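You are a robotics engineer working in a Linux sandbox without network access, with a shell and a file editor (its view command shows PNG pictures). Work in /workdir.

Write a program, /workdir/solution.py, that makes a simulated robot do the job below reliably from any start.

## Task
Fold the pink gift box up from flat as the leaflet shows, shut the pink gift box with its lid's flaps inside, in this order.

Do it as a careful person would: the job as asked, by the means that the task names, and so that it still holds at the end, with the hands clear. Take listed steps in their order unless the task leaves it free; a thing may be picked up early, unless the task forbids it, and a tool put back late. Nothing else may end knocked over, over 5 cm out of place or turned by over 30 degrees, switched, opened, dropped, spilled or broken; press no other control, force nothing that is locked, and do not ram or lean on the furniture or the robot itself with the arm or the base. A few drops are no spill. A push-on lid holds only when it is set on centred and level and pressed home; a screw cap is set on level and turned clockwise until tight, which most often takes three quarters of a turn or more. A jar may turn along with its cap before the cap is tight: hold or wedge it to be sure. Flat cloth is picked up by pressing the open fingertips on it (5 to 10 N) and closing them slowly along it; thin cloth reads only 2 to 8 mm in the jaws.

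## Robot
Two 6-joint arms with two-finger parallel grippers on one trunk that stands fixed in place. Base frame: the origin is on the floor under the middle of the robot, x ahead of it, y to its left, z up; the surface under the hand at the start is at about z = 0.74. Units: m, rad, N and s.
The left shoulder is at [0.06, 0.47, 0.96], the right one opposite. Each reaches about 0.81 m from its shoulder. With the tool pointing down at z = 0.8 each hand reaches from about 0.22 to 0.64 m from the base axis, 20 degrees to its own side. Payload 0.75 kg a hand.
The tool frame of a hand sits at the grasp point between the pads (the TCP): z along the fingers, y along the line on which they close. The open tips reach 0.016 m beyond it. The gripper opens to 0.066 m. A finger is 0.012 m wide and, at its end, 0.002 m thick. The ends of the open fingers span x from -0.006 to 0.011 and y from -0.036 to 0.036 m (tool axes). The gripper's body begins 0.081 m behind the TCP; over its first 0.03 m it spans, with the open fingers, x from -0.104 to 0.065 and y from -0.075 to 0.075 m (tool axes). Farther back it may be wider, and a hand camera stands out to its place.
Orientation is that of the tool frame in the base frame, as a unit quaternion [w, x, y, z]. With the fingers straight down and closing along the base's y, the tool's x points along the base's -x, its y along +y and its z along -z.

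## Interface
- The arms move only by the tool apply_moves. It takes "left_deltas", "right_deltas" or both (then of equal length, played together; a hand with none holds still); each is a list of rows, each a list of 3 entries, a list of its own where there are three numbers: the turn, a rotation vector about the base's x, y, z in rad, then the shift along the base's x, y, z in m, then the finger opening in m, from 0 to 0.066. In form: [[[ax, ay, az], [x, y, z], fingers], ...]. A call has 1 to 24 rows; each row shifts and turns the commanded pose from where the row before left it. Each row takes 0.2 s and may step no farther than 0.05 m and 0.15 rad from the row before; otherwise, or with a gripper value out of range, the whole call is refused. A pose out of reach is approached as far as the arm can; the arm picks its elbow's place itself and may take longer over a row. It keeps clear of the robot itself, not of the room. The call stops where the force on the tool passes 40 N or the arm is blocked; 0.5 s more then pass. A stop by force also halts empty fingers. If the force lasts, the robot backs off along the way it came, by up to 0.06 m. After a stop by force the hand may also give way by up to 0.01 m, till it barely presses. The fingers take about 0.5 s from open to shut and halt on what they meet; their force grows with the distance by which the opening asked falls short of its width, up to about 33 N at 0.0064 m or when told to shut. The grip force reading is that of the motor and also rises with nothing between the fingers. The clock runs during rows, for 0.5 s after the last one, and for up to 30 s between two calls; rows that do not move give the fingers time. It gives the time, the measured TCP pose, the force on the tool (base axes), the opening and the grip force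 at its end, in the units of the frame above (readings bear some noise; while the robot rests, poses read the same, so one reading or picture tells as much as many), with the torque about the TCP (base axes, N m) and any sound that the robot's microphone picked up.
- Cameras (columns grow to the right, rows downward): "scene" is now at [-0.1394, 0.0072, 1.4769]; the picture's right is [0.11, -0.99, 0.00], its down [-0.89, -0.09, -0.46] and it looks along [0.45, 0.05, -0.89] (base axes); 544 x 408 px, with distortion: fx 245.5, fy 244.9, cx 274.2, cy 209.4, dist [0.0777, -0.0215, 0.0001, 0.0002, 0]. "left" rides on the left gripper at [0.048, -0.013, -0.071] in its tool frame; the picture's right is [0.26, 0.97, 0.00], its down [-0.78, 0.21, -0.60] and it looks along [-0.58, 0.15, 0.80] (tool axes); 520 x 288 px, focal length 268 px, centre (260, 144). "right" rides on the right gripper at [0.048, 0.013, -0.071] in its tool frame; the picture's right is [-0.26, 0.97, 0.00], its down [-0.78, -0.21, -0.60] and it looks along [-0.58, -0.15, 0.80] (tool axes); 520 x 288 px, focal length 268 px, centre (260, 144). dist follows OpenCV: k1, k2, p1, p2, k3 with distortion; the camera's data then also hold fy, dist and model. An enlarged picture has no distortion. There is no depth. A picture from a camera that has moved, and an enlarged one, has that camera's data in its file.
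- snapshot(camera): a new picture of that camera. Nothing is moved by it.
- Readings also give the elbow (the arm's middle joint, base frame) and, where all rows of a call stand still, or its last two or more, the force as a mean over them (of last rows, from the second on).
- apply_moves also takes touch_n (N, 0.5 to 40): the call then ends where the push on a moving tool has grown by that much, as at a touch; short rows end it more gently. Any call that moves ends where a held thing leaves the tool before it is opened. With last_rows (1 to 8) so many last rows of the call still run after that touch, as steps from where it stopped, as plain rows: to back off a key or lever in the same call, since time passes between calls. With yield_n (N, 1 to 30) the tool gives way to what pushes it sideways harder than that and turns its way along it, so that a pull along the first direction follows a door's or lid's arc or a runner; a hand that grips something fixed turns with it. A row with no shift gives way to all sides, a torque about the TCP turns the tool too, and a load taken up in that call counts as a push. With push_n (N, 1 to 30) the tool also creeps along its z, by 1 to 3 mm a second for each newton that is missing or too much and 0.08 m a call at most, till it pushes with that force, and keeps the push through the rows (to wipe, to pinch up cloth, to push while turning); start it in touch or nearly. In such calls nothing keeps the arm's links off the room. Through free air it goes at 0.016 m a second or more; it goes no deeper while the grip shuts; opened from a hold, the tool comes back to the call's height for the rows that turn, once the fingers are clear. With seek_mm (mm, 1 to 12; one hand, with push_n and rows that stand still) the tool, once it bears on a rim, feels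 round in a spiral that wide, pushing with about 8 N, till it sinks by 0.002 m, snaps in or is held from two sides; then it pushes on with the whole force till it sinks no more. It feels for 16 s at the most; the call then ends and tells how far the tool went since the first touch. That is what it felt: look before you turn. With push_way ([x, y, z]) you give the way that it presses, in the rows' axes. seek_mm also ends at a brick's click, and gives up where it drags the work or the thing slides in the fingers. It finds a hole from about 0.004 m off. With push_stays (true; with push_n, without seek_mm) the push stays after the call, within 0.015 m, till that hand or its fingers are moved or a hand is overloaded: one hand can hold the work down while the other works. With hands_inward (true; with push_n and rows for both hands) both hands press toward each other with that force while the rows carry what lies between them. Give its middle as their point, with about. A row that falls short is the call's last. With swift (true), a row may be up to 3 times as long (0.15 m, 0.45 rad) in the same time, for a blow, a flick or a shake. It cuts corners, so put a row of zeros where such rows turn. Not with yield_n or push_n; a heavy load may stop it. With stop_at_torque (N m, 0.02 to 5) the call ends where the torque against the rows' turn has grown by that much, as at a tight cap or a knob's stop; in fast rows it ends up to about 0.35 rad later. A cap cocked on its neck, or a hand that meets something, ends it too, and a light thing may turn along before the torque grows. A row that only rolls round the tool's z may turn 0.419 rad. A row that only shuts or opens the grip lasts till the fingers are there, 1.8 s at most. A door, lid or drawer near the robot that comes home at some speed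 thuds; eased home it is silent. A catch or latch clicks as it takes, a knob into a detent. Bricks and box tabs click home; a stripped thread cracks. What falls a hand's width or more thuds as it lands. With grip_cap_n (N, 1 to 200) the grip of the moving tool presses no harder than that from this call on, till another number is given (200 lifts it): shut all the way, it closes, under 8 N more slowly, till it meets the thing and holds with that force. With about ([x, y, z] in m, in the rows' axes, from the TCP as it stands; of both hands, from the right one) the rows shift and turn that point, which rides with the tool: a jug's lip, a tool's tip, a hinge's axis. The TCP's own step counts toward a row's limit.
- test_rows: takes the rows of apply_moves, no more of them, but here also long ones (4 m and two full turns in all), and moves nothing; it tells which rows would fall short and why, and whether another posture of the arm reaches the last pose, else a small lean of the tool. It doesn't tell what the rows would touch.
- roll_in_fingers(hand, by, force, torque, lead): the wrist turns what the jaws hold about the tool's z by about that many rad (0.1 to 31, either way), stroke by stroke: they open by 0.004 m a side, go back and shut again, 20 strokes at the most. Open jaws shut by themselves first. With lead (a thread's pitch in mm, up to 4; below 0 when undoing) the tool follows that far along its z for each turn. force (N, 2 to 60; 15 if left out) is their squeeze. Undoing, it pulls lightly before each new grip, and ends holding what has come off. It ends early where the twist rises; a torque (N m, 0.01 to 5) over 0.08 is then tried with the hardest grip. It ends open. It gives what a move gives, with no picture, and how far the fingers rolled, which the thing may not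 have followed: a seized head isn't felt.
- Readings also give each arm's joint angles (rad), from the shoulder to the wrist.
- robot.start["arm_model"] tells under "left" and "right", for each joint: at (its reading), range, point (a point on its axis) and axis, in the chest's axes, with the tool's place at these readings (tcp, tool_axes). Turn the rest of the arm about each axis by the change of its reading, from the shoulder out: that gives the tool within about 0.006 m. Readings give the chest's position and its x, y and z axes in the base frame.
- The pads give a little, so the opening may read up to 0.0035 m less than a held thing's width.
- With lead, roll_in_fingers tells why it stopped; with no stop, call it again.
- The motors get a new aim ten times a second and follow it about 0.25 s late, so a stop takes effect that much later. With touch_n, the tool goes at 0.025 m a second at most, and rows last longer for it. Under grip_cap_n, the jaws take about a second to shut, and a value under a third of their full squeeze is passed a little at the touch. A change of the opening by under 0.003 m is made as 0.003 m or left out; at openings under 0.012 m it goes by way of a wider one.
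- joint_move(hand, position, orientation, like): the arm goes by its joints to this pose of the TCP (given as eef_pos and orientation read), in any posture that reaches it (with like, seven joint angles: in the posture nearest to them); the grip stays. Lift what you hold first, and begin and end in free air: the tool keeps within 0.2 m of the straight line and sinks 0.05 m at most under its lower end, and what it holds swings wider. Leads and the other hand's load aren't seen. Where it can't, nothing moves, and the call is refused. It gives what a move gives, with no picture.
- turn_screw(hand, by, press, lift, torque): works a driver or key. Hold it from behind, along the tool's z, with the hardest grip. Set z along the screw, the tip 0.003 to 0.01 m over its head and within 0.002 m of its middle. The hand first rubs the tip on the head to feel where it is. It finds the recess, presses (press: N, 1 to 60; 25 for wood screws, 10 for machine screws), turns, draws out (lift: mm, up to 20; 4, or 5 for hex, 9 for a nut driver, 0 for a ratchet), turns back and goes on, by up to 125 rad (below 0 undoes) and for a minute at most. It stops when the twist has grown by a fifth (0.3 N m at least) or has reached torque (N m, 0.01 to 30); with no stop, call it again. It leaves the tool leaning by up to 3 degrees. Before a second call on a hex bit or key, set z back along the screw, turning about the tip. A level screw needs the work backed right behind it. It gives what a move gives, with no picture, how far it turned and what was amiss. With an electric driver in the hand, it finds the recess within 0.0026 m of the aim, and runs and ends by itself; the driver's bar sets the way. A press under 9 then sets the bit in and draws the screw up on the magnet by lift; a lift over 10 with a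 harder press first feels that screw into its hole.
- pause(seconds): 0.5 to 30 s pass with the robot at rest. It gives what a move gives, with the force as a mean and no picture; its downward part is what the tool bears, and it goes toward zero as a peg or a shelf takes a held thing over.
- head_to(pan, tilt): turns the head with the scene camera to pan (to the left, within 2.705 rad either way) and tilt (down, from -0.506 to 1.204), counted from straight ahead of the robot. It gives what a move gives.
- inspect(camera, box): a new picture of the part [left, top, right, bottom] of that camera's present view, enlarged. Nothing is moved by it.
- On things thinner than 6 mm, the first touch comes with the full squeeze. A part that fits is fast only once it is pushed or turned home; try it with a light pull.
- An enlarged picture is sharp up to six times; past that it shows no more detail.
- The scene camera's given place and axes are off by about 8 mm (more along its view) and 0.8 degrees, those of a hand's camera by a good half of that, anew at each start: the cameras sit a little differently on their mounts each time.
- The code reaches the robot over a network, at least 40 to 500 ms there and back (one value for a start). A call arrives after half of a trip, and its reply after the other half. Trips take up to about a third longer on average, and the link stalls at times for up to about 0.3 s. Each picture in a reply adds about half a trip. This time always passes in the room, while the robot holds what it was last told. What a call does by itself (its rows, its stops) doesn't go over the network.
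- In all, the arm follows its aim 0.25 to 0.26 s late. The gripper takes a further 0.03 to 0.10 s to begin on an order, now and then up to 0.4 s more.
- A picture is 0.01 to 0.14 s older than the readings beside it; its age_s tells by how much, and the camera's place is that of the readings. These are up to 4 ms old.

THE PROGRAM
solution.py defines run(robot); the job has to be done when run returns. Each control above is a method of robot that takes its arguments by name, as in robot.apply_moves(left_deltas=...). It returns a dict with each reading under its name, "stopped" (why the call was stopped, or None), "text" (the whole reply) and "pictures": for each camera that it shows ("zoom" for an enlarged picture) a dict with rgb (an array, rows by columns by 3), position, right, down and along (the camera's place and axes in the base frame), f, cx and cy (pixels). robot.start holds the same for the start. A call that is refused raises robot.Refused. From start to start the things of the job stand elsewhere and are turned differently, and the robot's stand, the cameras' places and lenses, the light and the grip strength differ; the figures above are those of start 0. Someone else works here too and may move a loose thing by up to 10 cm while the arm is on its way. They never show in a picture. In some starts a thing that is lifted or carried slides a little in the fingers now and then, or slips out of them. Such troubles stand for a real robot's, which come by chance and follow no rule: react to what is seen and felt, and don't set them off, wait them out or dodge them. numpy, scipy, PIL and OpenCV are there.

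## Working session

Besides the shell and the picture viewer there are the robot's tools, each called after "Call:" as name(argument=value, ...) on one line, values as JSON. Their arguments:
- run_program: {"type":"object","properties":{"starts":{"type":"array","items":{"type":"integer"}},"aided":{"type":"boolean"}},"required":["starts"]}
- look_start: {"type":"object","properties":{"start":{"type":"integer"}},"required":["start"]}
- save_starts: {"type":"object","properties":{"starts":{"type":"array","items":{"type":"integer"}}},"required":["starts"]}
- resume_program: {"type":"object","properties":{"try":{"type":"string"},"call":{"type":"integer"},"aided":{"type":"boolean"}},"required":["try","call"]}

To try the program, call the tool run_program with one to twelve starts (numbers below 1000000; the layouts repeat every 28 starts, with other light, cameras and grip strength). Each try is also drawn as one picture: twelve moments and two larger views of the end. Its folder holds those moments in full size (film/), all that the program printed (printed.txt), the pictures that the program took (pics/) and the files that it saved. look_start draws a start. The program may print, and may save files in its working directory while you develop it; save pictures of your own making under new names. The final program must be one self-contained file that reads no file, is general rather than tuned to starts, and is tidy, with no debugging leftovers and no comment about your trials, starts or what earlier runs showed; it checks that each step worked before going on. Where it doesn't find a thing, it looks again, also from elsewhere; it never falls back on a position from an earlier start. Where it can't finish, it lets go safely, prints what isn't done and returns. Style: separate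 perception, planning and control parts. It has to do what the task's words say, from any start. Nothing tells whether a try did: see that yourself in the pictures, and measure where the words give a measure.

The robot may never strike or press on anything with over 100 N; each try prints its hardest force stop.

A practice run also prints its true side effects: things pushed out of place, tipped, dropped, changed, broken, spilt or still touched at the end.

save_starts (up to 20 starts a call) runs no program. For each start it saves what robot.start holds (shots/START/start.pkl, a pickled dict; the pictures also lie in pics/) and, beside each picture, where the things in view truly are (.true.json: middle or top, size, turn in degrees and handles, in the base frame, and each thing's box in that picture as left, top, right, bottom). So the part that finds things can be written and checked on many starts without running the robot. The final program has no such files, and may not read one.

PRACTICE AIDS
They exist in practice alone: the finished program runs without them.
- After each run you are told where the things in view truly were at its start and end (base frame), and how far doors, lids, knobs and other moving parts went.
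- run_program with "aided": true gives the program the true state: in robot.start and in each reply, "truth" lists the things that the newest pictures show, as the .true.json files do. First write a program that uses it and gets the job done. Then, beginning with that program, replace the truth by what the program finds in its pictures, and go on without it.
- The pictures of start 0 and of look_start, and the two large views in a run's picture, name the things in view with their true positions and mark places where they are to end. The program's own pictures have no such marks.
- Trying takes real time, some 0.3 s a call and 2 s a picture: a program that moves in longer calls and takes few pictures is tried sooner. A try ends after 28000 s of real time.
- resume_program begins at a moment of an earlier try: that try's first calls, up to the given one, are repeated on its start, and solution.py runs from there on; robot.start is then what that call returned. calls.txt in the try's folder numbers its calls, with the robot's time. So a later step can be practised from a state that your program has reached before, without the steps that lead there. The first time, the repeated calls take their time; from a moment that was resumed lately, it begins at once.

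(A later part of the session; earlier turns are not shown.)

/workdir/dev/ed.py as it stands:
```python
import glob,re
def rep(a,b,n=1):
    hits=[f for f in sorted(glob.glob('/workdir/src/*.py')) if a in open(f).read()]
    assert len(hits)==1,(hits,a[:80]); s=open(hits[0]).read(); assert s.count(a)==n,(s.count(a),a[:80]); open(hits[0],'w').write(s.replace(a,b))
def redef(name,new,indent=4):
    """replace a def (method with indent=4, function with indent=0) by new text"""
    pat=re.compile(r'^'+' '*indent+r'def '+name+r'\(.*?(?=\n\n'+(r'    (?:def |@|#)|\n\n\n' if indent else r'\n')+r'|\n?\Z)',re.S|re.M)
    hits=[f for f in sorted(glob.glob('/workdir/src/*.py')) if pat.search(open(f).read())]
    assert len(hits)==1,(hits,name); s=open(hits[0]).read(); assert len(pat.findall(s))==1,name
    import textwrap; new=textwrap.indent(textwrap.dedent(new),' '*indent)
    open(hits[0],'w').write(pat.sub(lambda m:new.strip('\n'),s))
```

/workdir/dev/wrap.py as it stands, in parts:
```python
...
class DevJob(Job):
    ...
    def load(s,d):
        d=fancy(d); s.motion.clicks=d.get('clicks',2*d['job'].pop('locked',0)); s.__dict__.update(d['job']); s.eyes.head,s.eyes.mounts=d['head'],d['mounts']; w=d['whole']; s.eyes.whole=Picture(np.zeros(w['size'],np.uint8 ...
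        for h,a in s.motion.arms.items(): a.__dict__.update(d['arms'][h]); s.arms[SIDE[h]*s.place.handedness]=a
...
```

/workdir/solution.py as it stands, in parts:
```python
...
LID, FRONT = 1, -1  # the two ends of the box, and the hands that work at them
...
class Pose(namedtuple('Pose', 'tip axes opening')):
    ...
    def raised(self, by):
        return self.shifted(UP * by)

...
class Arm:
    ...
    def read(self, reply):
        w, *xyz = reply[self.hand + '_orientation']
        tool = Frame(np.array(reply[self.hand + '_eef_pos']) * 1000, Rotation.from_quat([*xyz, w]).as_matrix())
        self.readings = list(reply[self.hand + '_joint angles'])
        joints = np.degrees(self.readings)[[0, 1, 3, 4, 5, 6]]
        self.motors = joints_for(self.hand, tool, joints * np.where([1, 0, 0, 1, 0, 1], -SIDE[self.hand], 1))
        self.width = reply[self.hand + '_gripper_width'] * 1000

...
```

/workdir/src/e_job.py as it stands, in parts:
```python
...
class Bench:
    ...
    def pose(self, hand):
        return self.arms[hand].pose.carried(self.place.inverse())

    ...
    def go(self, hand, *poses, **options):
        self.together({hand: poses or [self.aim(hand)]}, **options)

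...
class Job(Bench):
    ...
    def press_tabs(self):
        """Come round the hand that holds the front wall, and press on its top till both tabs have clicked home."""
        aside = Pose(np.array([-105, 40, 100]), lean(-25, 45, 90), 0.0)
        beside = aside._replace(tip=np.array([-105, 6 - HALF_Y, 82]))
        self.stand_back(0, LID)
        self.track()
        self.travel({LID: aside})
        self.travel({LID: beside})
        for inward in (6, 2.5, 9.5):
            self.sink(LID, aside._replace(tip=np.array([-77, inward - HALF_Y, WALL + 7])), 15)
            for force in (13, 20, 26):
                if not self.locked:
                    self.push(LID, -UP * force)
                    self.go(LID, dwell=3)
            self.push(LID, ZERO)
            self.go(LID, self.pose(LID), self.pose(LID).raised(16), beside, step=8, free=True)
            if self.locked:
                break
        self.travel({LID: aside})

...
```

```bash
cd /workdir && sed -n 80,140p dev/wrap.py; grep -n "" runs/091_start28/calls.txt | sed -n 296,303p | cut -c1-1500; python3 - <<'E'
import pickle,numpy as np
np.set_printoptions(precision=1,suppress=True,linewidth=200)
L=pickle.load(open('/workdir/runs/091_start28/log.pkl','rb'))
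for e in L:
    if 295<=e['n']<=303 and 'left_eef_pos' in e['r']:
        r=e['r']; print(e['n'],e['name'],np.array(r['left_eef_pos'])*1000,np.degrees(r['left_joint angles']),r['left_wrist_force'],r['left_moment'],r.get('stopped'))
E
```

```text
        if st and 'roll' in s.spy.task and st[1].get('inner wall',0)>80:
            p,q,r=np.cumsum([st[1][n] for n in('front wall','wall top','inner wall')]); a+=('off %.1f z %.2f tilt %s'%(-(43*cos(p)+6.8*cos(q)+43.9*cos(r)),1.5+43*sin(p)+6.8*sin(q)+43.9*sin(r),st[0][3]),); last=st[1]
        s.spy.say('  .',*a,*(['%.0f %.0f %.0f'%st[0][:3]]+[f'{AB(n)}={v:.0f}' for n,v in st[1].items() if abs(v-last[n])>2.5] if st else []),*[f"{'L' if h>0 else 'F'}{s.pose(h).tip.round()}e{(s.pose(h).tip-s.aim(h).tip).round()}w{s.arms[h].width:.0f}".replace('.','').replace('  ',' ') for h in s.arms if s.aim(h).tip[2]<125])
    def together(s,paths,**k):
        super().together(paths,**k)
        if any(w in s.spy.task for w in WATCH) and not k.get('free'):
            import sys; f=sys._getframe(1)
            while f.f_code.co_name in('go','together'): f=f.f_back
            if f.f_code.co_name not in('come','steer','hold_down','let_go','retreat'): s.peek(f.f_code.co_name[:6])
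def run(robot):
    STATE=min(STATES,key=lambda x:min(length(np.array(x[3])-p['position']) for p in robot.start['pictures'].values())) if STATES else None
    spy=Spy(robot,STATE[0] if STATE else 0)
    if STATE: spy.start=STATE[2]
    job=DevJob(spy); job.spy=spy; spy.job=job
    if STATE: job.load(STATE[1])
    try: spy.say("UNDONE", job.work())
    except Stop: pass
    except Exception: spy.say(traceback.format_exc())
    finally: spy.say('end t=%.0f'%spy.t); pickle.dump(spy.log,open('log.pkl','wb'))
296:296 582.2 s apply_moves
297:297 583.3 s apply_moves
298:298 585.2 s apply_moves
299:299 587.8 s apply_moves
300:300 588.0 s inspect
301:301 589.4 s apply_moves
302:302 590.7 s apply_moves
303:303 592.0 s apply_moves
295 apply_moves [ 326.5 -102.3  824.9] [ 75.4  52.5   0.   61.9 -47.7  50.3  -6.6] [-3.4, 12.9, 1.9] [-0.11, -0.06, -0.07] None
296 apply_moves [355.6 -97.  808.4] [ 72.4  55.3   0.   59.4 -47.1  48.8  -8.8] [-3.2, 13.6, 1.5] [0.1, -0.07, 0.05] None
297 apply_moves [ 345.4 -101.7  794.5] [ 73.4  56.7   0.   59.5 -48.   47.8  -7.8] [-4.1, 12.3, 5.8] [0.18, 0.07, 0.21] None
298 apply_moves [ 345.7 -102.1  792.8] [ 73.3  56.7   0.   60.2 -49.1  46.8  -6.9] [3.2, -10.7, 15.5] [0.21, -0.2, 0.23] None
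299 apply_moves [338.8 -92.7 793. ] [ 73.9  55.6   0.   61.6 -47.8  49.1  -8.8] [-1.9, 3.1, 0.4] [0.18, -0.11, 0.24] stopped in row 9 (left hand): the force on the tool passed its limit at 40 N (the readings are from after the stop); the commanded pose is now the measured one
301 apply_moves [344.6 -94.7 799. ] [ 73.4  55.4   0.   61.1 -48.   48.8  -8.5] [2.2, -3.3, -6.6] [0.14, 0.02, 0.28] None
302 apply_moves [305.6 -91.  838.8] [ 77.2  47.7   0.   68.2 -48.1  50.4  -6.9] [3.3, -14.7, -4.0] [-0.21, 0.15, -0.14] None
303 apply_moves [305.3 -90.5 838.8] [ 77.2  47.6   0.   68.3 -48.1  50.4  -6.9] [3.5, -14.5, -5.0] [-0.17, 0.14, -0.16] None
```

```bash
cd /workdir && python3 - <<'E'
exec(open('/workdir/dev/ed.py').read())
rep("""            self.go(LID, self.pose(LID), self.pose(LID).raised(16), beside, step=8, free=True)
""","""            self.go(LID, self.pose(LID), dwell=2)
            self.go(LID, self.pose(LID).raised(16), step=4, dwell=1)
            self.go(LID, beside, step=8, free=True)
""")
E
grep -n "def press_tabs" -A22 src/e_job.py; dev/mk; python3 -c "import ast;ast.parse(open('/workdir/solution.py').read())"
```

```text
512:    def press_tabs(self):
513-        """Come round the hand that holds the front wall, and press on its top till both tabs have clicked home."""
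514-        aside = Pose(np.array([-105, 40, 100]), lean(-25, 45, 90), 0.0)
515-        beside = aside._replace(tip=np.array([-105, 6 - HALF_Y, 82]))
516-        self.stand_back(0, LID)
517-        self.track()
518-        self.travel({LID: aside})
519-        self.travel({LID: beside})
520-        for inward in (6, 2.5, 9.5):
521-            self.sink(LID, aside._replace(tip=np.array([-77, inward - HALF_Y, WALL + 7])), 15)
522-            for force in (13, 20, 26):
523-                if not self.locked:
524-                    self.push(LID, -UP * force)
525-                    self.go(LID, dwell=3)
526-            self.push(LID, ZERO)
527-            self.go(LID, self.pose(LID), dwell=2)
528-            self.go(LID, self.pose(LID).raised(16), step=4, dwell=1)
529-            self.go(LID, beside, step=8, free=True)
530-            if self.locked:
531-                break
532-        self.travel({LID: aside})
533-
534-    def flatten_wing(self, flank):
```

Call:
run_program(starts=[56,57,59,61,62,64,65,67,68,70,71,72], aided=true)

```text
start 56: the program ran to its end; ended at 1123 s after 549 calls; force stops 0; side effects: none; picture: runs/092_start56/film.png
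truly, at the start (base frame, m): pink gift box middle [0.471, 0.002, 0.741], turned -1.0 degrees; pink gift box left front ear middle [0.356, -0.096, 0.741], turned to -0.0 degrees (shut 90.0, open 0.0); pink gift box inner wall middle [0.468, -0.146, 0.741], turned to 0.0 degrees (shut 90.0, open 0.0); pink gift box wall top middle [0.468, -0.122, 0.741], turned to -0.0 degrees (shut 90.0, open 0.0); pink gift box front wall middle [0.469, -0.097, 0.741], turned to -0.0 degrees (shut 90.0, open 0.0); pink gift box left lid wing middle [0.372, 0.198, 0.741], turned to 0.0 degrees (shut 90.0, open 0.0); pink gift box left back ear middle [0.36, 0.102, 0.741], turned to 0.0 degrees (shut 90.0, open 0.0); pink gift box left side middle [0.358, 0.004, 0.741], turned to 0.0 degrees (shut 90.0, open 0.0); pink gift box lid middle [0.475, 0.193, 0.741], turned to 0.0 degrees (shut 90.0, open 0.0); pink gift box back wall middle [0.473, 0.1, 0.741], turned to -0.0 degrees (shut 90.0, open 0.0); pink gift box right front ear middle [0.582, -0.101, 0.741], turned to -0.0 degrees (shut 90.0, open 0.0); pink gift box lid flap middle [0.477, 0.281, 0.741], turned to 0.0 degrees (shut 90.0, open 0.0); pink gift box right side middle [0.584, -0.001, 0.741], turned to 0.0 degrees (shut 90.0, open 0.0); pink gift box right lid wing middle [0.579, 0.193, 0.741], turned to 0.0 degrees (shut 90.0, open 0.0); pink gift box right back ear middle [0.586, 0.097, 0.741], turned to 0.0 degrees (shut 90.0, open 0.0); leaflet middle [0.743, -0.09, 0.873], turned -89.0 degrees
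truly, at the end (base frame, m): pink gift box middle [0.421, 0.001, 0.741], turned -1.0 degrees; pink gift box wall top middle [0.419, -0.073, 0.784], turned to 92.8 degrees (shut 90.0, open 0.0); pink gift box front wall middle [0.419, -0.076, 0.763], turned to 89.3 degrees (shut 90.0, open 0.0); pink gift box inner wall middle [0.419, -0.069, 0.763], turned to 86.2 degrees (shut 90.0, open 0.0); pink gift box lid flap middle [0.419, -0.064, 0.762], turned to 84.8 degrees (shut 90.0, open 0.0); pink gift box left back ear middle [0.355, 0.076, 0.763], turned to 89.3 degrees (shut 90.0, open 0.0); pink gift box back wall middle [0.422, 0.078, 0.763], turned to 87.3 degrees (shut 90.0, open 0.0); pink gift box lid middle [0.421, 0.008, 0.782], turned to 94.8 degrees (shut 90.0, open 0.0); pink gift box left side middle [0.329, 0.003, 0.763], turned to 89.5 degrees (shut 90.0, open 0.0); pink gift box left lid wing middle [0.336, 0.008, 0.766], turned to 98.9 degrees (shut 90.0, open 0.0); pink gift box right lid wing middle [0.505, 0.004, 0.766], turned to 99.2 degrees (shut 90.0, open 0.0); pink gift box right side middle [0.512, -0.001, 0.763], turned to 89.7 degrees (shut 90.0, open 0.0); leaflet middle [0.743, -0.09, 0.873], turned -89.0 degrees; blue vent cap middle [0.495, 0.56, 0.748], turned -90.0 degrees; refill bottle middle [0.585, 0.56, 0.767], turned -90.0 degrees
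truly, parts that move: pink gift box left front ear turns from 90 (shut) to 0 (open) degrees: -0 at the start, -0.1 to 152.8 on the way, 89.5 at the end; pink gift box inner wall turns from 90 (shut) to 0 (open) degrees: 0 at the start, 0 to 112.3 on the way, 86.2 at the end; pink gift box wall top turns from 90 (shut) to 0 (open) degrees: -0 at the start, -0.3 to 98 on the way, 92.8 at the end; pink gift box front wall turns from 90 (shut) to 0 (open) degrees: -0 at the start, -2.5 to 91.2 on the way, 89.3 at the end; pink gift box left lid wing turns from 90 (shut) to 0 (open) degrees: 0 at the start, -1.4 to 172 on the way, 98.9 at the end; pink gift box left back ear turns from 90 (shut) to 0 (open) degrees: 0 at the start, 0 to 149.3 on the way, 89.3 at the end; pink gift box left side turns from 90 (shut) to 0 (open) degrees: 0 at the start, 0 to 133.5 on the way, 89.5 at the end; pink gift box lid turns from 90 (shut) to 0 (open) degrees: 0 at the start, -1.7 to 94.8 on the way, 94.8 at the end

start 57: the program ran to its end; ended at 1181 s after 572 calls; force stops 0; side effects: none; picture: runs/092_start57/film.png
truly, at the start (base frame, m): pink gift box middle [0.488, -0.023, 0.741], turned 11.0 degrees; pink gift box left lid wing middle [0.35, 0.148, 0.741], turned to 0.0 degrees (shut 90.0, open 0.0); pink gift box left back ear middle [0.359, 0.052, 0.741], turned to 0.0 degrees (shut 90.0, open 0.0); pink gift box lid middle [0.452, 0.165, 0.741], turned to 0.0 degrees (shut 90.0, open 0.0); pink gift box left side middle [0.377, -0.044, 0.741], turned to 0.0 degrees (shut 90.0, open 0.0); pink gift box left front ear middle [0.396, -0.143, 0.741], turned to -0.0 degrees (shut 90.0, open 0.0); pink gift box lid flap middle [0.435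, 0.252, 0.741], turned to 0.0 degrees (shut 90.0, open 0.0); pink gift box back wall middle [0.47, 0.074, 0.741], turned to -0.0 degrees (shut 90.0, open 0.0); pink gift box right lid wing middle [0.553, 0.188, 0.741], turned to 0.0 degrees (shut 90.0, open 0.0); pink gift box front wall middle [0.507, -0.119, 0.741], turned to -0.0 degrees (shut 90.0, open 0.0); pink gift box wall top middle [0.512, -0.143, 0.741], turned to -0.0 degrees (shut 90.0, open 0.0); pink gift box right back ear middle [0.58, 0.095, 0.741], turned to 0.0 degrees (shut 90.0, open 0.0); pink gift box inner wall middle [0.516, -0.167, 0.741], turned to 0.0 degrees (shut 90.0, open 0.0); pink gift box right side middle [0.599, -0.001, 0.741], turned to 0.0 degrees (shut 90.0, open 0.0)
truly, at the end (base frame, m): pink gift box middle [0.418, 0.009, 0.741], turned -1.0 degrees; pink gift box wall top middle [0.417, -0.065, 0.784], turned to 91.0 degrees (shut 90.0, open 0.0); pink gift box front wall middle [0.417, -0.068, 0.763], turned to 89.3 degrees (shut 90.0, open 0.0); pink gift box inner wall middle [0.417, -0.061, 0.763], turned to 88.0 degrees (shut 90.0, open 0.0); pink gift box lid flap middle [0.417, -0.057, 0.766], turned to 86.0 degrees (shut 90.0, open 0.0); pink gift box back wall middle [0.419, 0.086, 0.763], turned to 87.2 degrees (shut 90.0, open 0.0); pink gift box left back ear middle [0.351, 0.083, 0.763], turned to 89.3 degrees (shut 90.0, open 0.0); pink gift box lid middle [0.418, 0.016, 0.784], turned to 93.5 degrees (shut 90.0, open 0.0); pink gift box left lid wing middle [0.333, 0.014, 0.767], turned to 99.0 degrees (shut 90.0, open 0.0); pink gift box left side middle [0.326, 0.01, 0.763], turned to 89.2 degrees (shut 90.0, open 0.0); pink gift box right lid wing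 middle [0.502, 0.012, 0.767], turned to 99.2 degrees (shut 90.0, open 0.0); pink gift box right side middle [0.51, 0.007, 0.763], turned to 89.2 degrees (shut 90.0, open 0.0); blue vent cap middle [0.495, 0.56, 0.748], turned -90.0 degrees; refill bottle middle [0.585, 0.56, 0.767], turned -90.0 degrees; leaflet middle [0.741, 0.013, 0.873], turned -90.0 degrees
truly, parts that move: pink gift box left lid wing turns from 90 (shut) to 0 (open) degrees: 0 at the start, -1.5 to 172 on the way, 99 at the end; pink gift box left back ear turns from 90 (shut) to 0 (open) degrees: 0 at the start, 0 to 151.8 on the way, 89.3 at the end; pink gift box lid turns from 90 (shut) to 0 (open) degrees: 0 at the start, -1.6 to 93.5 on the way, 93.5 at the end; pink gift box left side turns from 90 (shut) to 0 (open) degrees: 0 at the start, 0 to 133.3 on the way, 89.2 at the end; pink gift box left front ear turns from 90 (shut) to 0 (open) degrees: -0 at the start, -0.1 to 151 on the way, 89.5 at the end; pink gift box lid flap turns from 90 (shut) to 0 (open) degrees: 0 at the start, 0 to 118.5 on the way, 86 at the end; pink gift box back wall turns from 90 (shut) to 0 (open) degrees: -0 at the start, -1.7 to 90.6 on the way, 87.2 at the end; pink gift box right lid wing turns from 90 (shut) to 0 (open) degrees: 0 at the start, -0.1 to 172 on the way, 99.2 at the end

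start 59: the program ran to its end; ended at 1189 s after 558 calls; force stops 0; side effects: none; picture: runs/092_start59/film.png
truly, at the start (base frame, m): pink gift box middle [0.467, -0.048, 0.741], turned 0.0 degrees; pink gift box left front ear middle [0.355, -0.149, 0.741], turned to -0.0 degrees (shut 90.0, open 0.0); pink gift box inner wall middle [0.468, -0.196, 0.741], turned to 0.0 degrees (shut 90.0, open 0.0); pink gift box wall top middle [0.468, -0.171, 0.741], turned to -0.0 degrees (shut 90.0, open 0.0); pink gift box front wall middle [0.468, -0.146, 0.741], turned to -0.0 degrees (shut 90.0, open 0.0); pink gift box left side middle [0.354, -0.049, 0.741], turned to 0.0 degrees (shut 90.0, open 0.0); pink gift box left back ear middle [0.354, 0.049, 0.741], turned to 0.0 degrees (shut 90.0, open 0.0); pink gift box left lid wing middle [0.363, 0.145, 0.741], turned to 0.0 degrees (shut 90.0, open 0.0); pink gift box right front ear middle [0.581, -0.148, 0.741], turned to -0.0 degrees (shut 90.0, open 0.0); pink gift box back wall middle [0.467, 0.05, 0.741], turned to -0.0 degrees (shut 90.0, open 0.0); pink gift box lid middle [0.466, 0.143, 0.741], turned to 0.0 degrees (shut 90.0, open 0.0); pink gift box right side middle [0.581, -0.047, 0.741], turned to 0.0 degrees (shut 90.0, open 0.0); pink gift box lid flap middle [0.466, 0.232, 0.741], turned to 0.0 degrees (shut 90.0, open 0.0); pink gift box right lid wing middle [0.57, 0.147, 0.741], turned to 0.0 degrees (shut 90.0, open 0.0); pink gift box right back ear middle [0.58, 0.05, 0.741], turned to 0.0 degrees (shut 90.0, open 0.0); leaflet middle [0.737, 0.015, 0.873], turned -88.0 degrees
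truly, at the end (base frame, m): pink gift box middle [0.419, 0.004, 0.741], turned -2.0 degrees; pink gift box wall top middle [0.417, -0.069, 0.784], turned to 92.3 degrees (shut 90.0, open 0.0); pink gift box front wall middle [0.416, -0.073, 0.763], turned to 89.3 degrees (shut 90.0, open 0.0); pink gift box inner wall middle [0.417, -0.066, 0.763], turned to 86.7 degrees (shut 90.0, open 0.0); pink gift box lid flap middle [0.417, -0.061, 0.763], turned to 85.2 degrees (shut 90.0, open 0.0); pink gift box left back ear middle [0.354, 0.08, 0.763], turned to 89.3 degrees (shut 90.0, open 0.0); pink gift box back wall middle [0.421, 0.082, 0.763], turned to 87.2 degrees (shut 90.0, open 0.0); pink gift box lid middle [0.419, 0.011, 0.782], turned to 94.4 degrees (shut 90.0, open 0.0); pink gift box left side middle [0.327, 0.007, 0.763], turned to 89.4 degrees (shut 90.0, open 0.0); pink gift box left lid wing middle [0.334, 0.011, 0.766], turned to 98.9 degrees (shut 90.0, open 0.0); pink gift box right lid wing middle [0.503, 0.006, 0.766], turned to 99.1 degrees (shut 90.0, open 0.0); pink gift box right side middle [0.51, 0.001, 0.763], turned to 89.4 degrees (shut 90.0, open 0.0); blue vent cap middle [0.495, 0.51, 0.748], turned -90.0 degrees; refill bottle middle [0.585, 0.51, 0.767], turned -90.0 degrees; leaflet middle [0.737, 0.015, 0.873], turned -88.0 degrees; parts block middle [0.53, 0.61, 0.763], turned -90.0 degrees
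truly, parts that move: pink gift box left front ear turns from 90 (shut) to 0 (open) degrees: -0 at the start, -0.1 to 152.6 on the way, 89.5 at the end; pink gift box inner wall turns from 90 (shut) to 0 (open) degrees: 0 at the start, 0 to 111.3 on the way, 86.7 at the end; pink gift box wall top turns from 90 (shut) to 0 (open) degrees: -0 at the start, -0.3 to 98.1 on the way, 92.3 at the end; pink gift box front wall turns from 90 (shut) to 0 (open) degrees: -0 at the start, -1.8 to 91.4 on the way, 89.3 at the end; pink gift box left side turns from 90 (shut) to 0 (open) degrees: 0 at the start, 0 to 134 on the way, 89.4 at the end; pink gift box left back ear turns from 90 (shut) to 0 (open) degrees: 0 at the start, 0 to 149.2 on the way, 89.3 at the end; pink gift box left lid wing turns from 90 (shut) to 0 (open) degrees: 0 at the start, -1.5 to 172 on the way, 98.9 at the end; pink gift box right front ear turns from 90 (shut) to 0 (open) degrees: -0 at the start, -1.1 to 149.4 on the way, 89.5 at the end

start 61: the program ran to its end; ended at 1349 s after 590 calls; force stops 0; side effects: none; picture: runs/092_start61/film.png
truly, at the start (base frame, m): pink gift box middle [0.48, -0.045, 0.741], turned -2.0 degrees; pink gift box left lid wing middle [0.384, 0.153, 0.741], turned to 0.0 degrees (shut 90.0, open 0.0); pink gift box left back ear middle [0.371, 0.057, 0.741], turned to 0.0 degrees (shut 90.0, open 0.0); pink gift box left front ear middle [0.363, -0.141, 0.741], turned to -0.0 degrees (shut 90.0, open 0.0); pink gift box left side middle [0.367, -0.041, 0.741], turned to 0.0 degrees (shut 90.0, open 0.0); pink gift box lid middle [0.488, 0.146, 0.741], turned to 0.0 degrees (shut 90.0, open 0.0); pink gift box back wall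 middle [0.484, 0.053, 0.741], turned to -0.0 degrees (shut 90.0, open 0.0); pink gift box wall top middle [0.475, -0.168, 0.741], turned to -0.0 degrees (shut 90.0, open 0.0); pink gift box inner wall middle [0.474, -0.193, 0.741], turned to 0.0 degrees (shut 90.0, open 0.0); pink gift box front wall middle [0.476, -0.143, 0.741], turned to -0.0 degrees (shut 90.0, open 0.0); pink gift box lid flap middle [0.491, 0.235, 0.741], turned to 0.0 degrees (shut 90.0, open 0.0); pink gift box right lid wing middle [0.591, 0.145, 0.741], turned to 0.0 degrees (shut 90.0, open 0.0); pink gift box right back ear middle [0.597, 0.048, 0.741], turned to 0.0 degrees (shut 90.0, open 0.0); pink gift box right front ear middle [0.589, -0.15, 0.741], turned to -0.0 degrees (shut 90.0, open 0.0); pink gift box right side middle [0.593, -0.05, 0.741], turned to 0.0 degrees (shut 90.0, open 0.0)
truly, at the end (base frame, m): pink gift box middle [0.416, 0.014, 0.741], turned 2.0 degrees; pink gift box wall top middle [0.419, -0.059, 0.784], turned to 93.2 degrees (shut 90.0, open 0.0); pink gift box front wall middle [0.419, -0.062, 0.763], turned to 89.3 degrees (shut 90.0, open 0.0); pink gift box inner wall middle [0.419, -0.055, 0.763], turned to 85.9 degrees (shut 90.0, open 0.0); pink gift box lid flap middle [0.419, -0.051, 0.761], turned to 84.2 degrees (shut 90.0, open 0.0); pink gift box back wall middle [0.413, 0.092, 0.763], turned to 87.3 degrees (shut 90.0, open 0.0); pink gift box left back ear middle [0.346, 0.085, 0.763], turned to 89.3 degrees (shut 90.0, open 0.0); pink gift box lid middle [0.416, 0.021, 0.781], turned to 95.3 degrees (shut 90.0, open 0.0); pink gift box left side middle [0.325, 0.011, 0.763], turned to 89.6 degrees (shut 90.0, open 0.0); pink gift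 box left lid wing middle [0.332, 0.016, 0.765], turned to 99.3 degrees (shut 90.0, open 0.0); pink gift box right side middle [0.508, 0.018, 0.763], turned to 89.6 degrees (shut 90.0, open 0.0); blue vent cap middle [0.495, 0.56, 0.748], turned -90.0 degrees; refill bottle middle [0.585, 0.56, 0.767], turned -90.0 degrees; leaflet middle [0.74, -0.005, 0.873], turned -90.0 degrees
truly, parts that move: pink gift box left lid wing turns from 90 (shut) to 0 (open) degrees: 0 at the start, -1.5 to 172 on the way, 99.3 at the end; pink gift box left back ear turns from 90 (shut) to 0 (open) degrees: 0 at the start, 0 to 149.2 on the way, 89.3 at the end; pink gift box left front ear turns from 90 (shut) to 0 (open) degrees: -0 at the start, -0.1 to 150.6 on the way, 89.5 at the end; pink gift box left side turns from 90 (shut) to 0 (open) degrees: 0 at the start, 0 to 133.8 on the way, 89.6 at the end; pink gift box lid turns from 90 (shut) to 0 (open) degrees: 0 at the start, -1.8 to 95.3 on the way, 95.3 at the end; pink gift box back wall turns from 90 (shut) to 0 (open) degrees: -0 at the start, -1.2 to 90.7 on the way, 87.3 at the end; pink gift box wall top turns from 90 (shut) to 0 (open) degrees: -0 at the start, -0.3 to 98.8 on the way, 93.2 at the end; pink gift box inner wall turns from 90 (shut) to 0 (open) degrees: 0 at the start, 0 to 110.7 on the way, 85.9 at the end

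start 62: the program ran to its end; ended at 1119 s after 563 calls; force stops 1, the hardest at 40 N; side effects: none; picture: runs/092_start62/film.png
truly, at the start (base frame, m): pink gift box middle [0.472, -0.111, 0.741], turned -1.0 degrees; pink gift box left lid wing middle [0.372, 0.085, 0.741], turned to 0.0 degrees (shut 90.0, open 0.0); pink gift box left back ear middle [0.36, -0.011, 0.741], turned to 0.0 degrees (shut 90.0, open 0.0); pink gift box lid middle [0.475, 0.08, 0.741], turned to 0.0 degrees (shut 90.0, open 0.0); pink gift box back wall middle [0.473, -0.013, 0.741], turned to -0.0 degrees (shut 90.0, open 0.0); pink gift box lid flap middle [0.477, 0.169, 0.741], turned to 0.0 degrees (shut 90.0, open 0.0); pink gift box left side middle [0.358, -0.109, 0.741], turned to 0.0 degrees (shut 90.0, open 0.0); pink gift box left front ear middle [0.357, -0.209, 0.741], turned to -0.0 degrees (shut 90.0, open 0.0); pink gift box wall top middle [0.469, -0.234, 0.741], turned to -0.0 degrees (shut 90.0, open 0.0); pink gift box inner wall middle [0.469, -0.258, 0.741], turned to 0.0 degrees (shut 90.0, open 0.0); pink gift box front wall middle [0.47, -0.209, 0.741], turned to -0.0 degrees (shut 90.0, open 0.0); pink gift box right lid wing middle [0.578, 0.081, 0.741], turned to 0.0 degrees (shut 90.0, open 0.0); pink gift box right back ear middle [0.586, -0.015, 0.741], turned to 0.0 degrees (shut 90.0, open 0.0); pink gift box right front ear middle [0.583, -0.213, 0.741], turned to -0.0 degrees (shut 90.0, open 0.0); pink gift box right side middle [0.585, -0.113, 0.741], turned to 0.0 degrees (shut 90.0, open 0.0); leaflet middle [0.727, 0.0, 0.873], turned -90.0 degrees
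truly, at the end (base frame, m): pink gift box middle [0.42, 0.007, 0.741], turned -2.0 degrees; pink gift box wall top middle [0.417, -0.066, 0.785], turned to 90.1 degrees (shut 90.0, open 0.0); pink gift box front wall middle [0.417, -0.069, 0.763], turned to 89.3 degrees (shut 90.0, open 0.0); pink gift box inner wall middle [0.417, -0.062, 0.763], turned to 89.0 degrees (shut 90.0, open 0.0); pink gift box lid flap middle [0.417, -0.058, 0.764], turned to 85.4 degrees (shut 90.0, open 0.0); pink gift box left back ear middle [0.356, 0.084, 0.763], turned to 89.3 degrees (shut 90.0, open 0.0); pink gift box back wall middle [0.423, 0.085, 0.763], turned to 87.2 degrees (shut 90.0, open 0.0); pink gift box lid middle [0.42, 0.014, 0.783], turned to 94.1 degrees (shut 90.0, open 0.0); pink gift box left lid wing middle [0.336, 0.016, 0.767], turned to 99.6 degrees (shut 90.0, open 0.0); pink gift box left side middle [0.328, 0.011, 0.763], turned to 89.3 degrees (shut 90.0, open 0.0); pink gift box right lid wing middle [0.505, 0.008, 0.767], turned to 98.5 degrees (shut 90.0, open 0.0); pink gift box right side middle [0.511, 0.003, 0.763], turned to 89.3 degrees (shut 90.0, open 0.0); blue vent cap middle [0.495, 0.56, 0.748], turned -90.0 degrees; leaflet middle [0.727, 0.0, 0.873], turned -90.0 degrees; refill bottle middle [0.585, 0.56, 0.767], turned -90.0 degrees
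truly, parts that move: pink gift box left lid wing turns from 90 (shut) to 0 (open) degrees: 0 at the start, -1.4 to 172 on the way, 99.6 at the end; pink gift box left back ear turns from 90 (shut) to 0 (open) degrees: 0 at the start, 0 to 147.1 on the way, 89.3 at the end; pink gift box lid turns from 90 (shut) to 0 (open) degrees: 0 at the start, -1.6 to 94.1 on the way, 94.1 at the end; pink gift box back wall turns from 90 (shut) to 0 (open) degrees: -0 at the start, -1.9 to 90.6 on the way, 87.2 at the end; pink gift box lid flap turns from 90 (shut) to 0 (open) degrees: 0 at the start, 0 to 118.4 on the way, 85.4 at the end; pink gift box left side turns from 90 (shut) to 0 (open) degrees: 0 at the start, 0 to 133.7 on the way, 89.3 at the end; pink gift box left front ear turns from 90 (shut) to 0 (open) degrees: -0 at the start, -0.3 to 148.5 on the way, 89.5 at the end; pink gift box wall top turns from 90 (shut) to 0 (open) degrees: -0 at the start, -0.3 to 98 on the way, 90.1 at the end
While rolling the front wall in: a move was stopped in row 4 (left hand): the force on the tool passed its limit at 40 N.

start 64: the program ran to its end; ended at 1088 s after 568 calls; force stops 0; side effects: none; picture: runs/092_start64/film.png
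truly, at the start (base frame, m): pink gift box middle [0.472, -0.006, 0.741], turned -13.0 degrees; pink gift box left lid wing middle [0.417, 0.207, 0.741], turned to 0.0 degrees (shut 90.0, open 0.0); pink gift box left back ear middle [0.385, 0.115, 0.741], turned to 0.0 degrees (shut 90.0, open 0.0); pink gift box lid middle [0.517, 0.18, 0.741], turned to 0.0 degrees (shut 90.0, open 0.0); pink gift box inner wall middle [0.438, -0.149, 0.741], turned to 0.0 degrees (shut 90.0, open 0.0); pink gift box wall top middle [0.444, -0.125, 0.741], turned to -0.0 degrees (shut 90.0, open 0.0); pink gift box back wall middle [0.495, 0.09, 0.741], turned to -0.0 degrees (shut 90.0, open 0.0); pink gift box left side middle [0.362, 0.021, 0.741], turned to 0.0 degrees (shut 90.0, open 0.0); pink gift box left front ear middle [0.339, -0.077, 0.741], turned to 0.0 degrees (shut 90.0, open 0.0); pink gift box front wall middle [0.449, -0.101, 0.741], turned to -0.0 degrees (shut 90.0, open 0.0); pink gift box lid flap middle [0.537, 0.267, 0.741], turned to 0.0 degrees (shut 90.0, open 0.0); pink gift box right front ear middle [0.559, -0.129, 0.741], turned to -0.0 degrees (shut 90.0, open 0.0); pink gift box right lid wing middle [0.618, 0.159, 0.741], turned to 0.0 degrees (shut 90.0, open 0.0); pink gift box right back ear middle [0.605, 0.063, 0.741], turned to 0.0 degrees (shut 90.0, open 0.0); pink gift box right side middle [0.582, -0.032, 0.741], turned to 0.0 degrees (shut 90.0, open 0.0); leaflet middle [0.741, 0.02, 0.873], turned -90.0 degrees
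truly, at the end (base frame, m): pink gift box middle [0.419, 0.003, 0.741], turned -2.0 degrees; pink gift box wall top middle [0.416, -0.07, 0.785], turned to 90.7 degrees (shut 90.0, open 0.0); pink gift box front wall middle [0.416, -0.073, 0.763], turned to 89.3 degrees (shut 90.0, open 0.0); pink gift box left front ear middle [0.352, -0.068, 0.763], turned to 89.5 degrees (shut 90.0, open 0.0); pink gift box inner wall middle [0.416, -0.066, 0.763], turned to 88.4 degrees (shut 90.0, open 0.0); pink gift box lid flap middle [0.416, -0.062, 0.763], turned to 85.2 degrees (shut 90.0, open 0.0); pink gift box left back ear middle [0.354, 0.079, 0.763], turned to 89.3 degrees (shut 90.0, open 0.0); pink gift box back wall middle [0.421, 0.081, 0.763], turned to 87.2 degrees (shut 90.0, open 0.0); pink gift box lid middle [0.419, 0.011, 0.783], turned to 94.3 degrees (shut 90.0, open 0.0); pink gift box left side middle [0.327, 0.007, 0.763], turned to 89.4 degrees (shut 90.0, open 0.0); pink gift box left lid wing middle [0.334, 0.011, 0.766], turned to 99.0 degrees (shut 90.0, open 0.0); pink gift box right lid wing middle [0.503, 0.005, 0.766], turned to 98.7 degrees (shut 90.0, open 0.0); pink gift box right side middle [0.51, 0.0, 0.763], turned to 89.4 degrees (shut 90.0, open 0.0); blue vent cap middle [0.495, 0.56, 0.748], turned -90.0 degrees; refill bottle middle [0.585, 0.56, 0.767], turned -90.0 degrees; leaflet middle [0.741, 0.02, 0.873], turned -90.0 degrees
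truly, parts that move: pink gift box left lid wing turns from 90 (shut) to 0 (open) degrees: 0 at the start, -1.4 to 172 on the way, 99 at the end; pink gift box left back ear turns from 90 (shut) to 0 (open) degrees: 0 at the start, 0 to 148.4 on the way, 89.3 at the end; pink gift box lid turns from 90 (shut) to 0 (open) degrees: 0 at the start, -1.6 to 94.3 on the way, 94.3 at the end; pink gift box inner wall turns from 90 (shut) to 0 (open) degrees: 0 at the start, 0 to 113.3 on the way, 88.4 at the end; pink gift box wall top turns from 90 (shut) to 0 (open) degrees: -0 at the start, -0.2 to 98.3 on the way, 90.7 at the end; pink gift box back wall turns from 90 (shut) to 0 (open) degrees: -0 at the start, -2 to 90.6 on the way, 87.2 at the end; pink gift box left side turns from 90 (shut) to 0 (open) degrees: 0 at the start, 0 to 133.9 on the way, 89.4 at the end; pink gift box left front ear turns from 90 (shut) to 0 (open) degrees: 0 at the start, -0.4 to 151.5 on the way, 89.5 at the end

start 65: the program ran to its end; ended at 1144 s after 584 calls; force stops 0; side effects: none; picture: runs/092_start65/film.png
truly, at the start (base frame, m): pink gift box middle [0.452, -0.016, 0.741], turned -9.0 degrees; pink gift box left front ear middle [0.325, -0.098, 0.741], turned to 0.0 degrees (shut 90.0, open 0.0); pink gift box wall top middle [0.433, -0.138, 0.741], turned to -0.0 degrees (shut 90.0, open 0.0); pink gift box front wall middle [0.437, -0.113, 0.741], turned to -0.0 degrees (shut 90.0, open 0.0); pink gift box inner wall middle [0.43, -0.162, 0.741], turned to 0.0 degrees (shut 90.0, open 0.0); pink gift box left side middle [0.34, 0.001, 0.741], turned to 0.0 degrees (shut 90.0, open 0.0); pink gift box left back ear middle [0.355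, 0.097, 0.741], turned to 0.0 degrees (shut 90.0, open 0.0); pink gift box left lid wing middle [0.379, 0.191, 0.741], turned to 0.0 degrees (shut 90.0, open 0.0); pink gift box back wall middle [0.466, 0.081, 0.741], turned to -0.0 degrees (shut 90.0, open 0.0); pink gift box lid middle [0.48, 0.173, 0.741], turned to 0.0 degrees (shut 90.0, open 0.0); pink gift box right front ear middle [0.548, -0.132, 0.741], turned to -0.0 degrees (shut 90.0, open 0.0); pink gift box lid flap middle [0.494, 0.261, 0.741], turned to 0.0 degrees (shut 90.0, open 0.0); pink gift box right side middle [0.564, -0.033, 0.741], turned to 0.0 degrees (shut 90.0, open 0.0); pink gift box right lid wing middle [0.583, 0.16, 0.741], turned to 0.0 degrees (shut 90.0, open 0.0); pink gift box right back ear middle [0.578, 0.064, 0.741], turned to 0.0 degrees (shut 90.0, open 0.0)
truly, at the end (base frame, m): pink gift box middle [0.418, 0.003, 0.741], turned -3.0 degrees; pink gift box wall top middle [0.414, -0.071, 0.784], turned to 93.3 degrees (shut 90.0, open 0.0); pink gift box front wall middle [0.414, -0.074, 0.763], turned to 89.3 degrees (shut 90.0, open 0.0); pink gift box inner wall middle [0.414, -0.067, 0.763], turned to 85.7 degrees (shut 90.0, open 0.0); pink gift box lid flap middle [0.414, -0.063, 0.764], turned to 85.4 degrees (shut 90.0, open 0.0); pink gift box left back ear middle [0.355, 0.08, 0.763], turned to 89.3 degrees (shut 90.0, open 0.0); pink gift box back wall middle [0.423, 0.08, 0.763], turned to 87.2 degrees (shut 90.0, open 0.0); pink gift box lid middle [0.419, 0.01, 0.783], turned to 94.1 degrees (shut 90.0, open 0.0); pink gift box left side middle [0.327, 0.008, 0.763], turned to 89.5 degrees (shut 90.0, open 0.0); pink gift box left lid wing middle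 [0.334, 0.012, 0.767], turned to 98.8 degrees (shut 90.0, open 0.0); pink gift box right lid wing middle [0.503, 0.002, 0.767], turned to 99.4 degrees (shut 90.0, open 0.0); pink gift box right side middle [0.51, -0.003, 0.763], turned to 89.5 degrees (shut 90.0, open 0.0); blue vent cap middle [0.495, 0.56, 0.748], turned -90.0 degrees; refill bottle middle [0.585, 0.56, 0.767], turned -90.0 degrees; leaflet middle [0.741, 0.02, 0.873], turned -90.0 degrees
truly, parts that move: pink gift box left front ear turns from 90 (shut) to 0 (open) degrees: 0 at the start, -0.2 to 152.1 on the way, 89.5 at the end; pink gift box wall top turns from 90 (shut) to 0 (open) degrees: -0 at the start, -0.2 to 98.2 on the way, 93.3 at the end; pink gift box front wall turns from 90 (shut) to 0 (open) degrees: -0 at the start, -1.3 to 91.2 on the way, 89.3 at the end; pink gift box inner wall turns from 90 (shut) to 0 (open) degrees: 0 at the start, 0 to 110.5 on the way, 85.7 at the end; pink gift box left side turns from 90 (shut) to 0 (open) degrees: 0 at the start, 0 to 133.5 on the way, 89.5 at the end; pink gift box left back ear turns from 90 (shut) to 0 (open) degrees: 0 at the start, 0 to 148.8 on the way, 89.3 at the end; pink gift box left lid wing turns from 90 (shut) to 0 (open) degrees: 0 at the start, -1.5 to 172 on the way, 98.8 at the end; pink gift box back wall turns from 90 (shut) to 0 (open) degrees: -0 at the start, -1.1 to 90.6 on the way, 87.2 at the end

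start 67: the program ran to its end; ended at 1199 s after 583 calls; force stops 0; side effects: none; picture: runs/092_start67/film.png
truly, at the start (base frame, m): pink gift box middle [0.431, -0.038, 0.741], turned 9.0 degrees; pink gift box left lid wing middle [0.299, 0.137, 0.741], turned to 0.0 degrees (shut 90.0, open 0.0); pink gift box left back ear middle [0.304, 0.041, 0.741], turned to 0.0 degrees (shut 90.0, open 0.0); pink gift box back wall middle [0.416, 0.059, 0.741], turned to -0.0 degrees (shut 90.0, open 0.0); pink gift box lid middle [0.401, 0.151, 0.741], turned to 0.0 degrees (shut 90.0, open 0.0); pink gift box left front ear middle [0.335, -0.155, 0.741], turned to -0.0 degrees (shut 90.0, open 0.0); pink gift box inner wall middle [0.454, -0.184, 0.741], turned to 0.0 degrees (shut 90.0, open 0.0); pink gift box wall top middle [0.45, -0.16, 0.741], turned to -0.0 degrees (shut 90.0, open 0.0); pink gift box left side middle [0.319, -0.056, 0.741], turned to 0.0 degrees (shut 90.0, open 0.0); pink gift box lid flap middle [0.388, 0.238, 0.741], turned to 0.0 degrees (shut 90.0, open 0.0); pink gift box front wall middle [0.446, -0.136, 0.741], turned to -0.0 degrees (shut 90.0, open 0.0); pink gift box right lid wing middle [0.503, 0.169, 0.741], turned to 0.0 degrees (shut 90.0, open 0.0); pink gift box right back ear middle [0.527, 0.075, 0.741], turned to 0.0 degrees (shut 90.0, open 0.0); pink gift box right side middle [0.543, -0.021, 0.741], turned to 0.0 degrees (shut 90.0, open 0.0); pink gift box right front ear middle [0.558, -0.12, 0.741], turned to -0.0 degrees (shut 90.0, open 0.0); leaflet middle [0.698, 0.027, 0.873], turned -90.0 degrees
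truly, at the end (base frame, m): pink gift box middle [0.406, 0.0, 0.741], turned -3.0 degrees; pink gift box wall top middle [0.402, -0.074, 0.784], turned to 91.6 degrees (shut 90.0, open 0.0); pink gift box front wall middle [0.402, -0.077, 0.763], turned to 89.3 degrees (shut 90.0, open 0.0); pink gift box inner wall middle [0.403, -0.07, 0.763], turned to 87.5 degrees (shut 90.0, open 0.0); pink gift box lid flap middle [0.403, -0.065, 0.762], turned to 84.8 degrees (shut 90.0, open 0.0); pink gift box back wall middle [0.41, 0.077, 0.763], turned to 87.3 degrees (shut 90.0, open 0.0); pink gift box left back ear middle [0.342, 0.076, 0.763], turned to 89.3 degrees (shut 90.0, open 0.0); pink gift box lid middle [0.406, 0.007, 0.782], turned to 94.7 degrees (shut 90.0, open 0.0); pink gift box left side middle [0.314, 0.004, 0.763], turned to 89.5 degrees (shut 90.0, open 0.0); pink gift box left lid wing middle [0.322, 0.009, 0.766], turned to 100.0 degrees (shut 90.0, open 0.0); pink gift box right lid wing middle [0.49, 0.001, 0.766], turned to 99.7 degrees (shut 90.0, open 0.0); pink gift box right side middle [0.497, -0.005, 0.763], turned to 89.5 degrees (shut 90.0, open 0.0); blue vent cap middle [0.445, 0.56, 0.748], turned -90.0 degrees; leaflet middle [0.698, 0.027, 0.873], turned -90.0 degrees; refill bottle middle [0.535, 0.56, 0.767], turned -90.0 degrees
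truly, parts that move: pink gift box left lid wing turns from 90 (shut) to 0 (open) degrees: 0 at the start, -0.8 to 172 on the way, 100 at the end; pink gift box left back ear turns from 90 (shut) to 0 (open) degrees: 0 at the start, 0 to 150 on the way, 89.3 at the end; pink gift box back wall turns from 90 (shut) to 0 (open) degrees: -0 at the start, -2.9 to 90.6 on the way, 87.3 at the end; pink gift box lid turns from 90 (shut) to 0 (open) degrees: 0 at the start, -1.8 to 94.7 on the way, 94.7 at the end; pink gift box left front ear turns from 90 (shut) to 0 (open) degrees: -0 at the start, -0.2 to 152 on the way, 89.5 at the end; pink gift box inner wall turns from 90 (shut) to 0 (open) degrees: 0 at the start, 0 to 110.1 on the way, 87.5 at the end; pink gift box wall top turns from 90 (shut) to 0 (open) degrees: -0 at the start, -0.4 to 98.7 on the way, 91.6 at the end; pink gift box left side turns from 90 (shut) to 0 (open) degrees: 0 at the start, 0 to 133.9 on the way, 89.5 at the end

start 68: the program ran to its end; ended at 1188 s after 618 calls; force stops 0; side effects: none; picture: runs/092_start68/film.png
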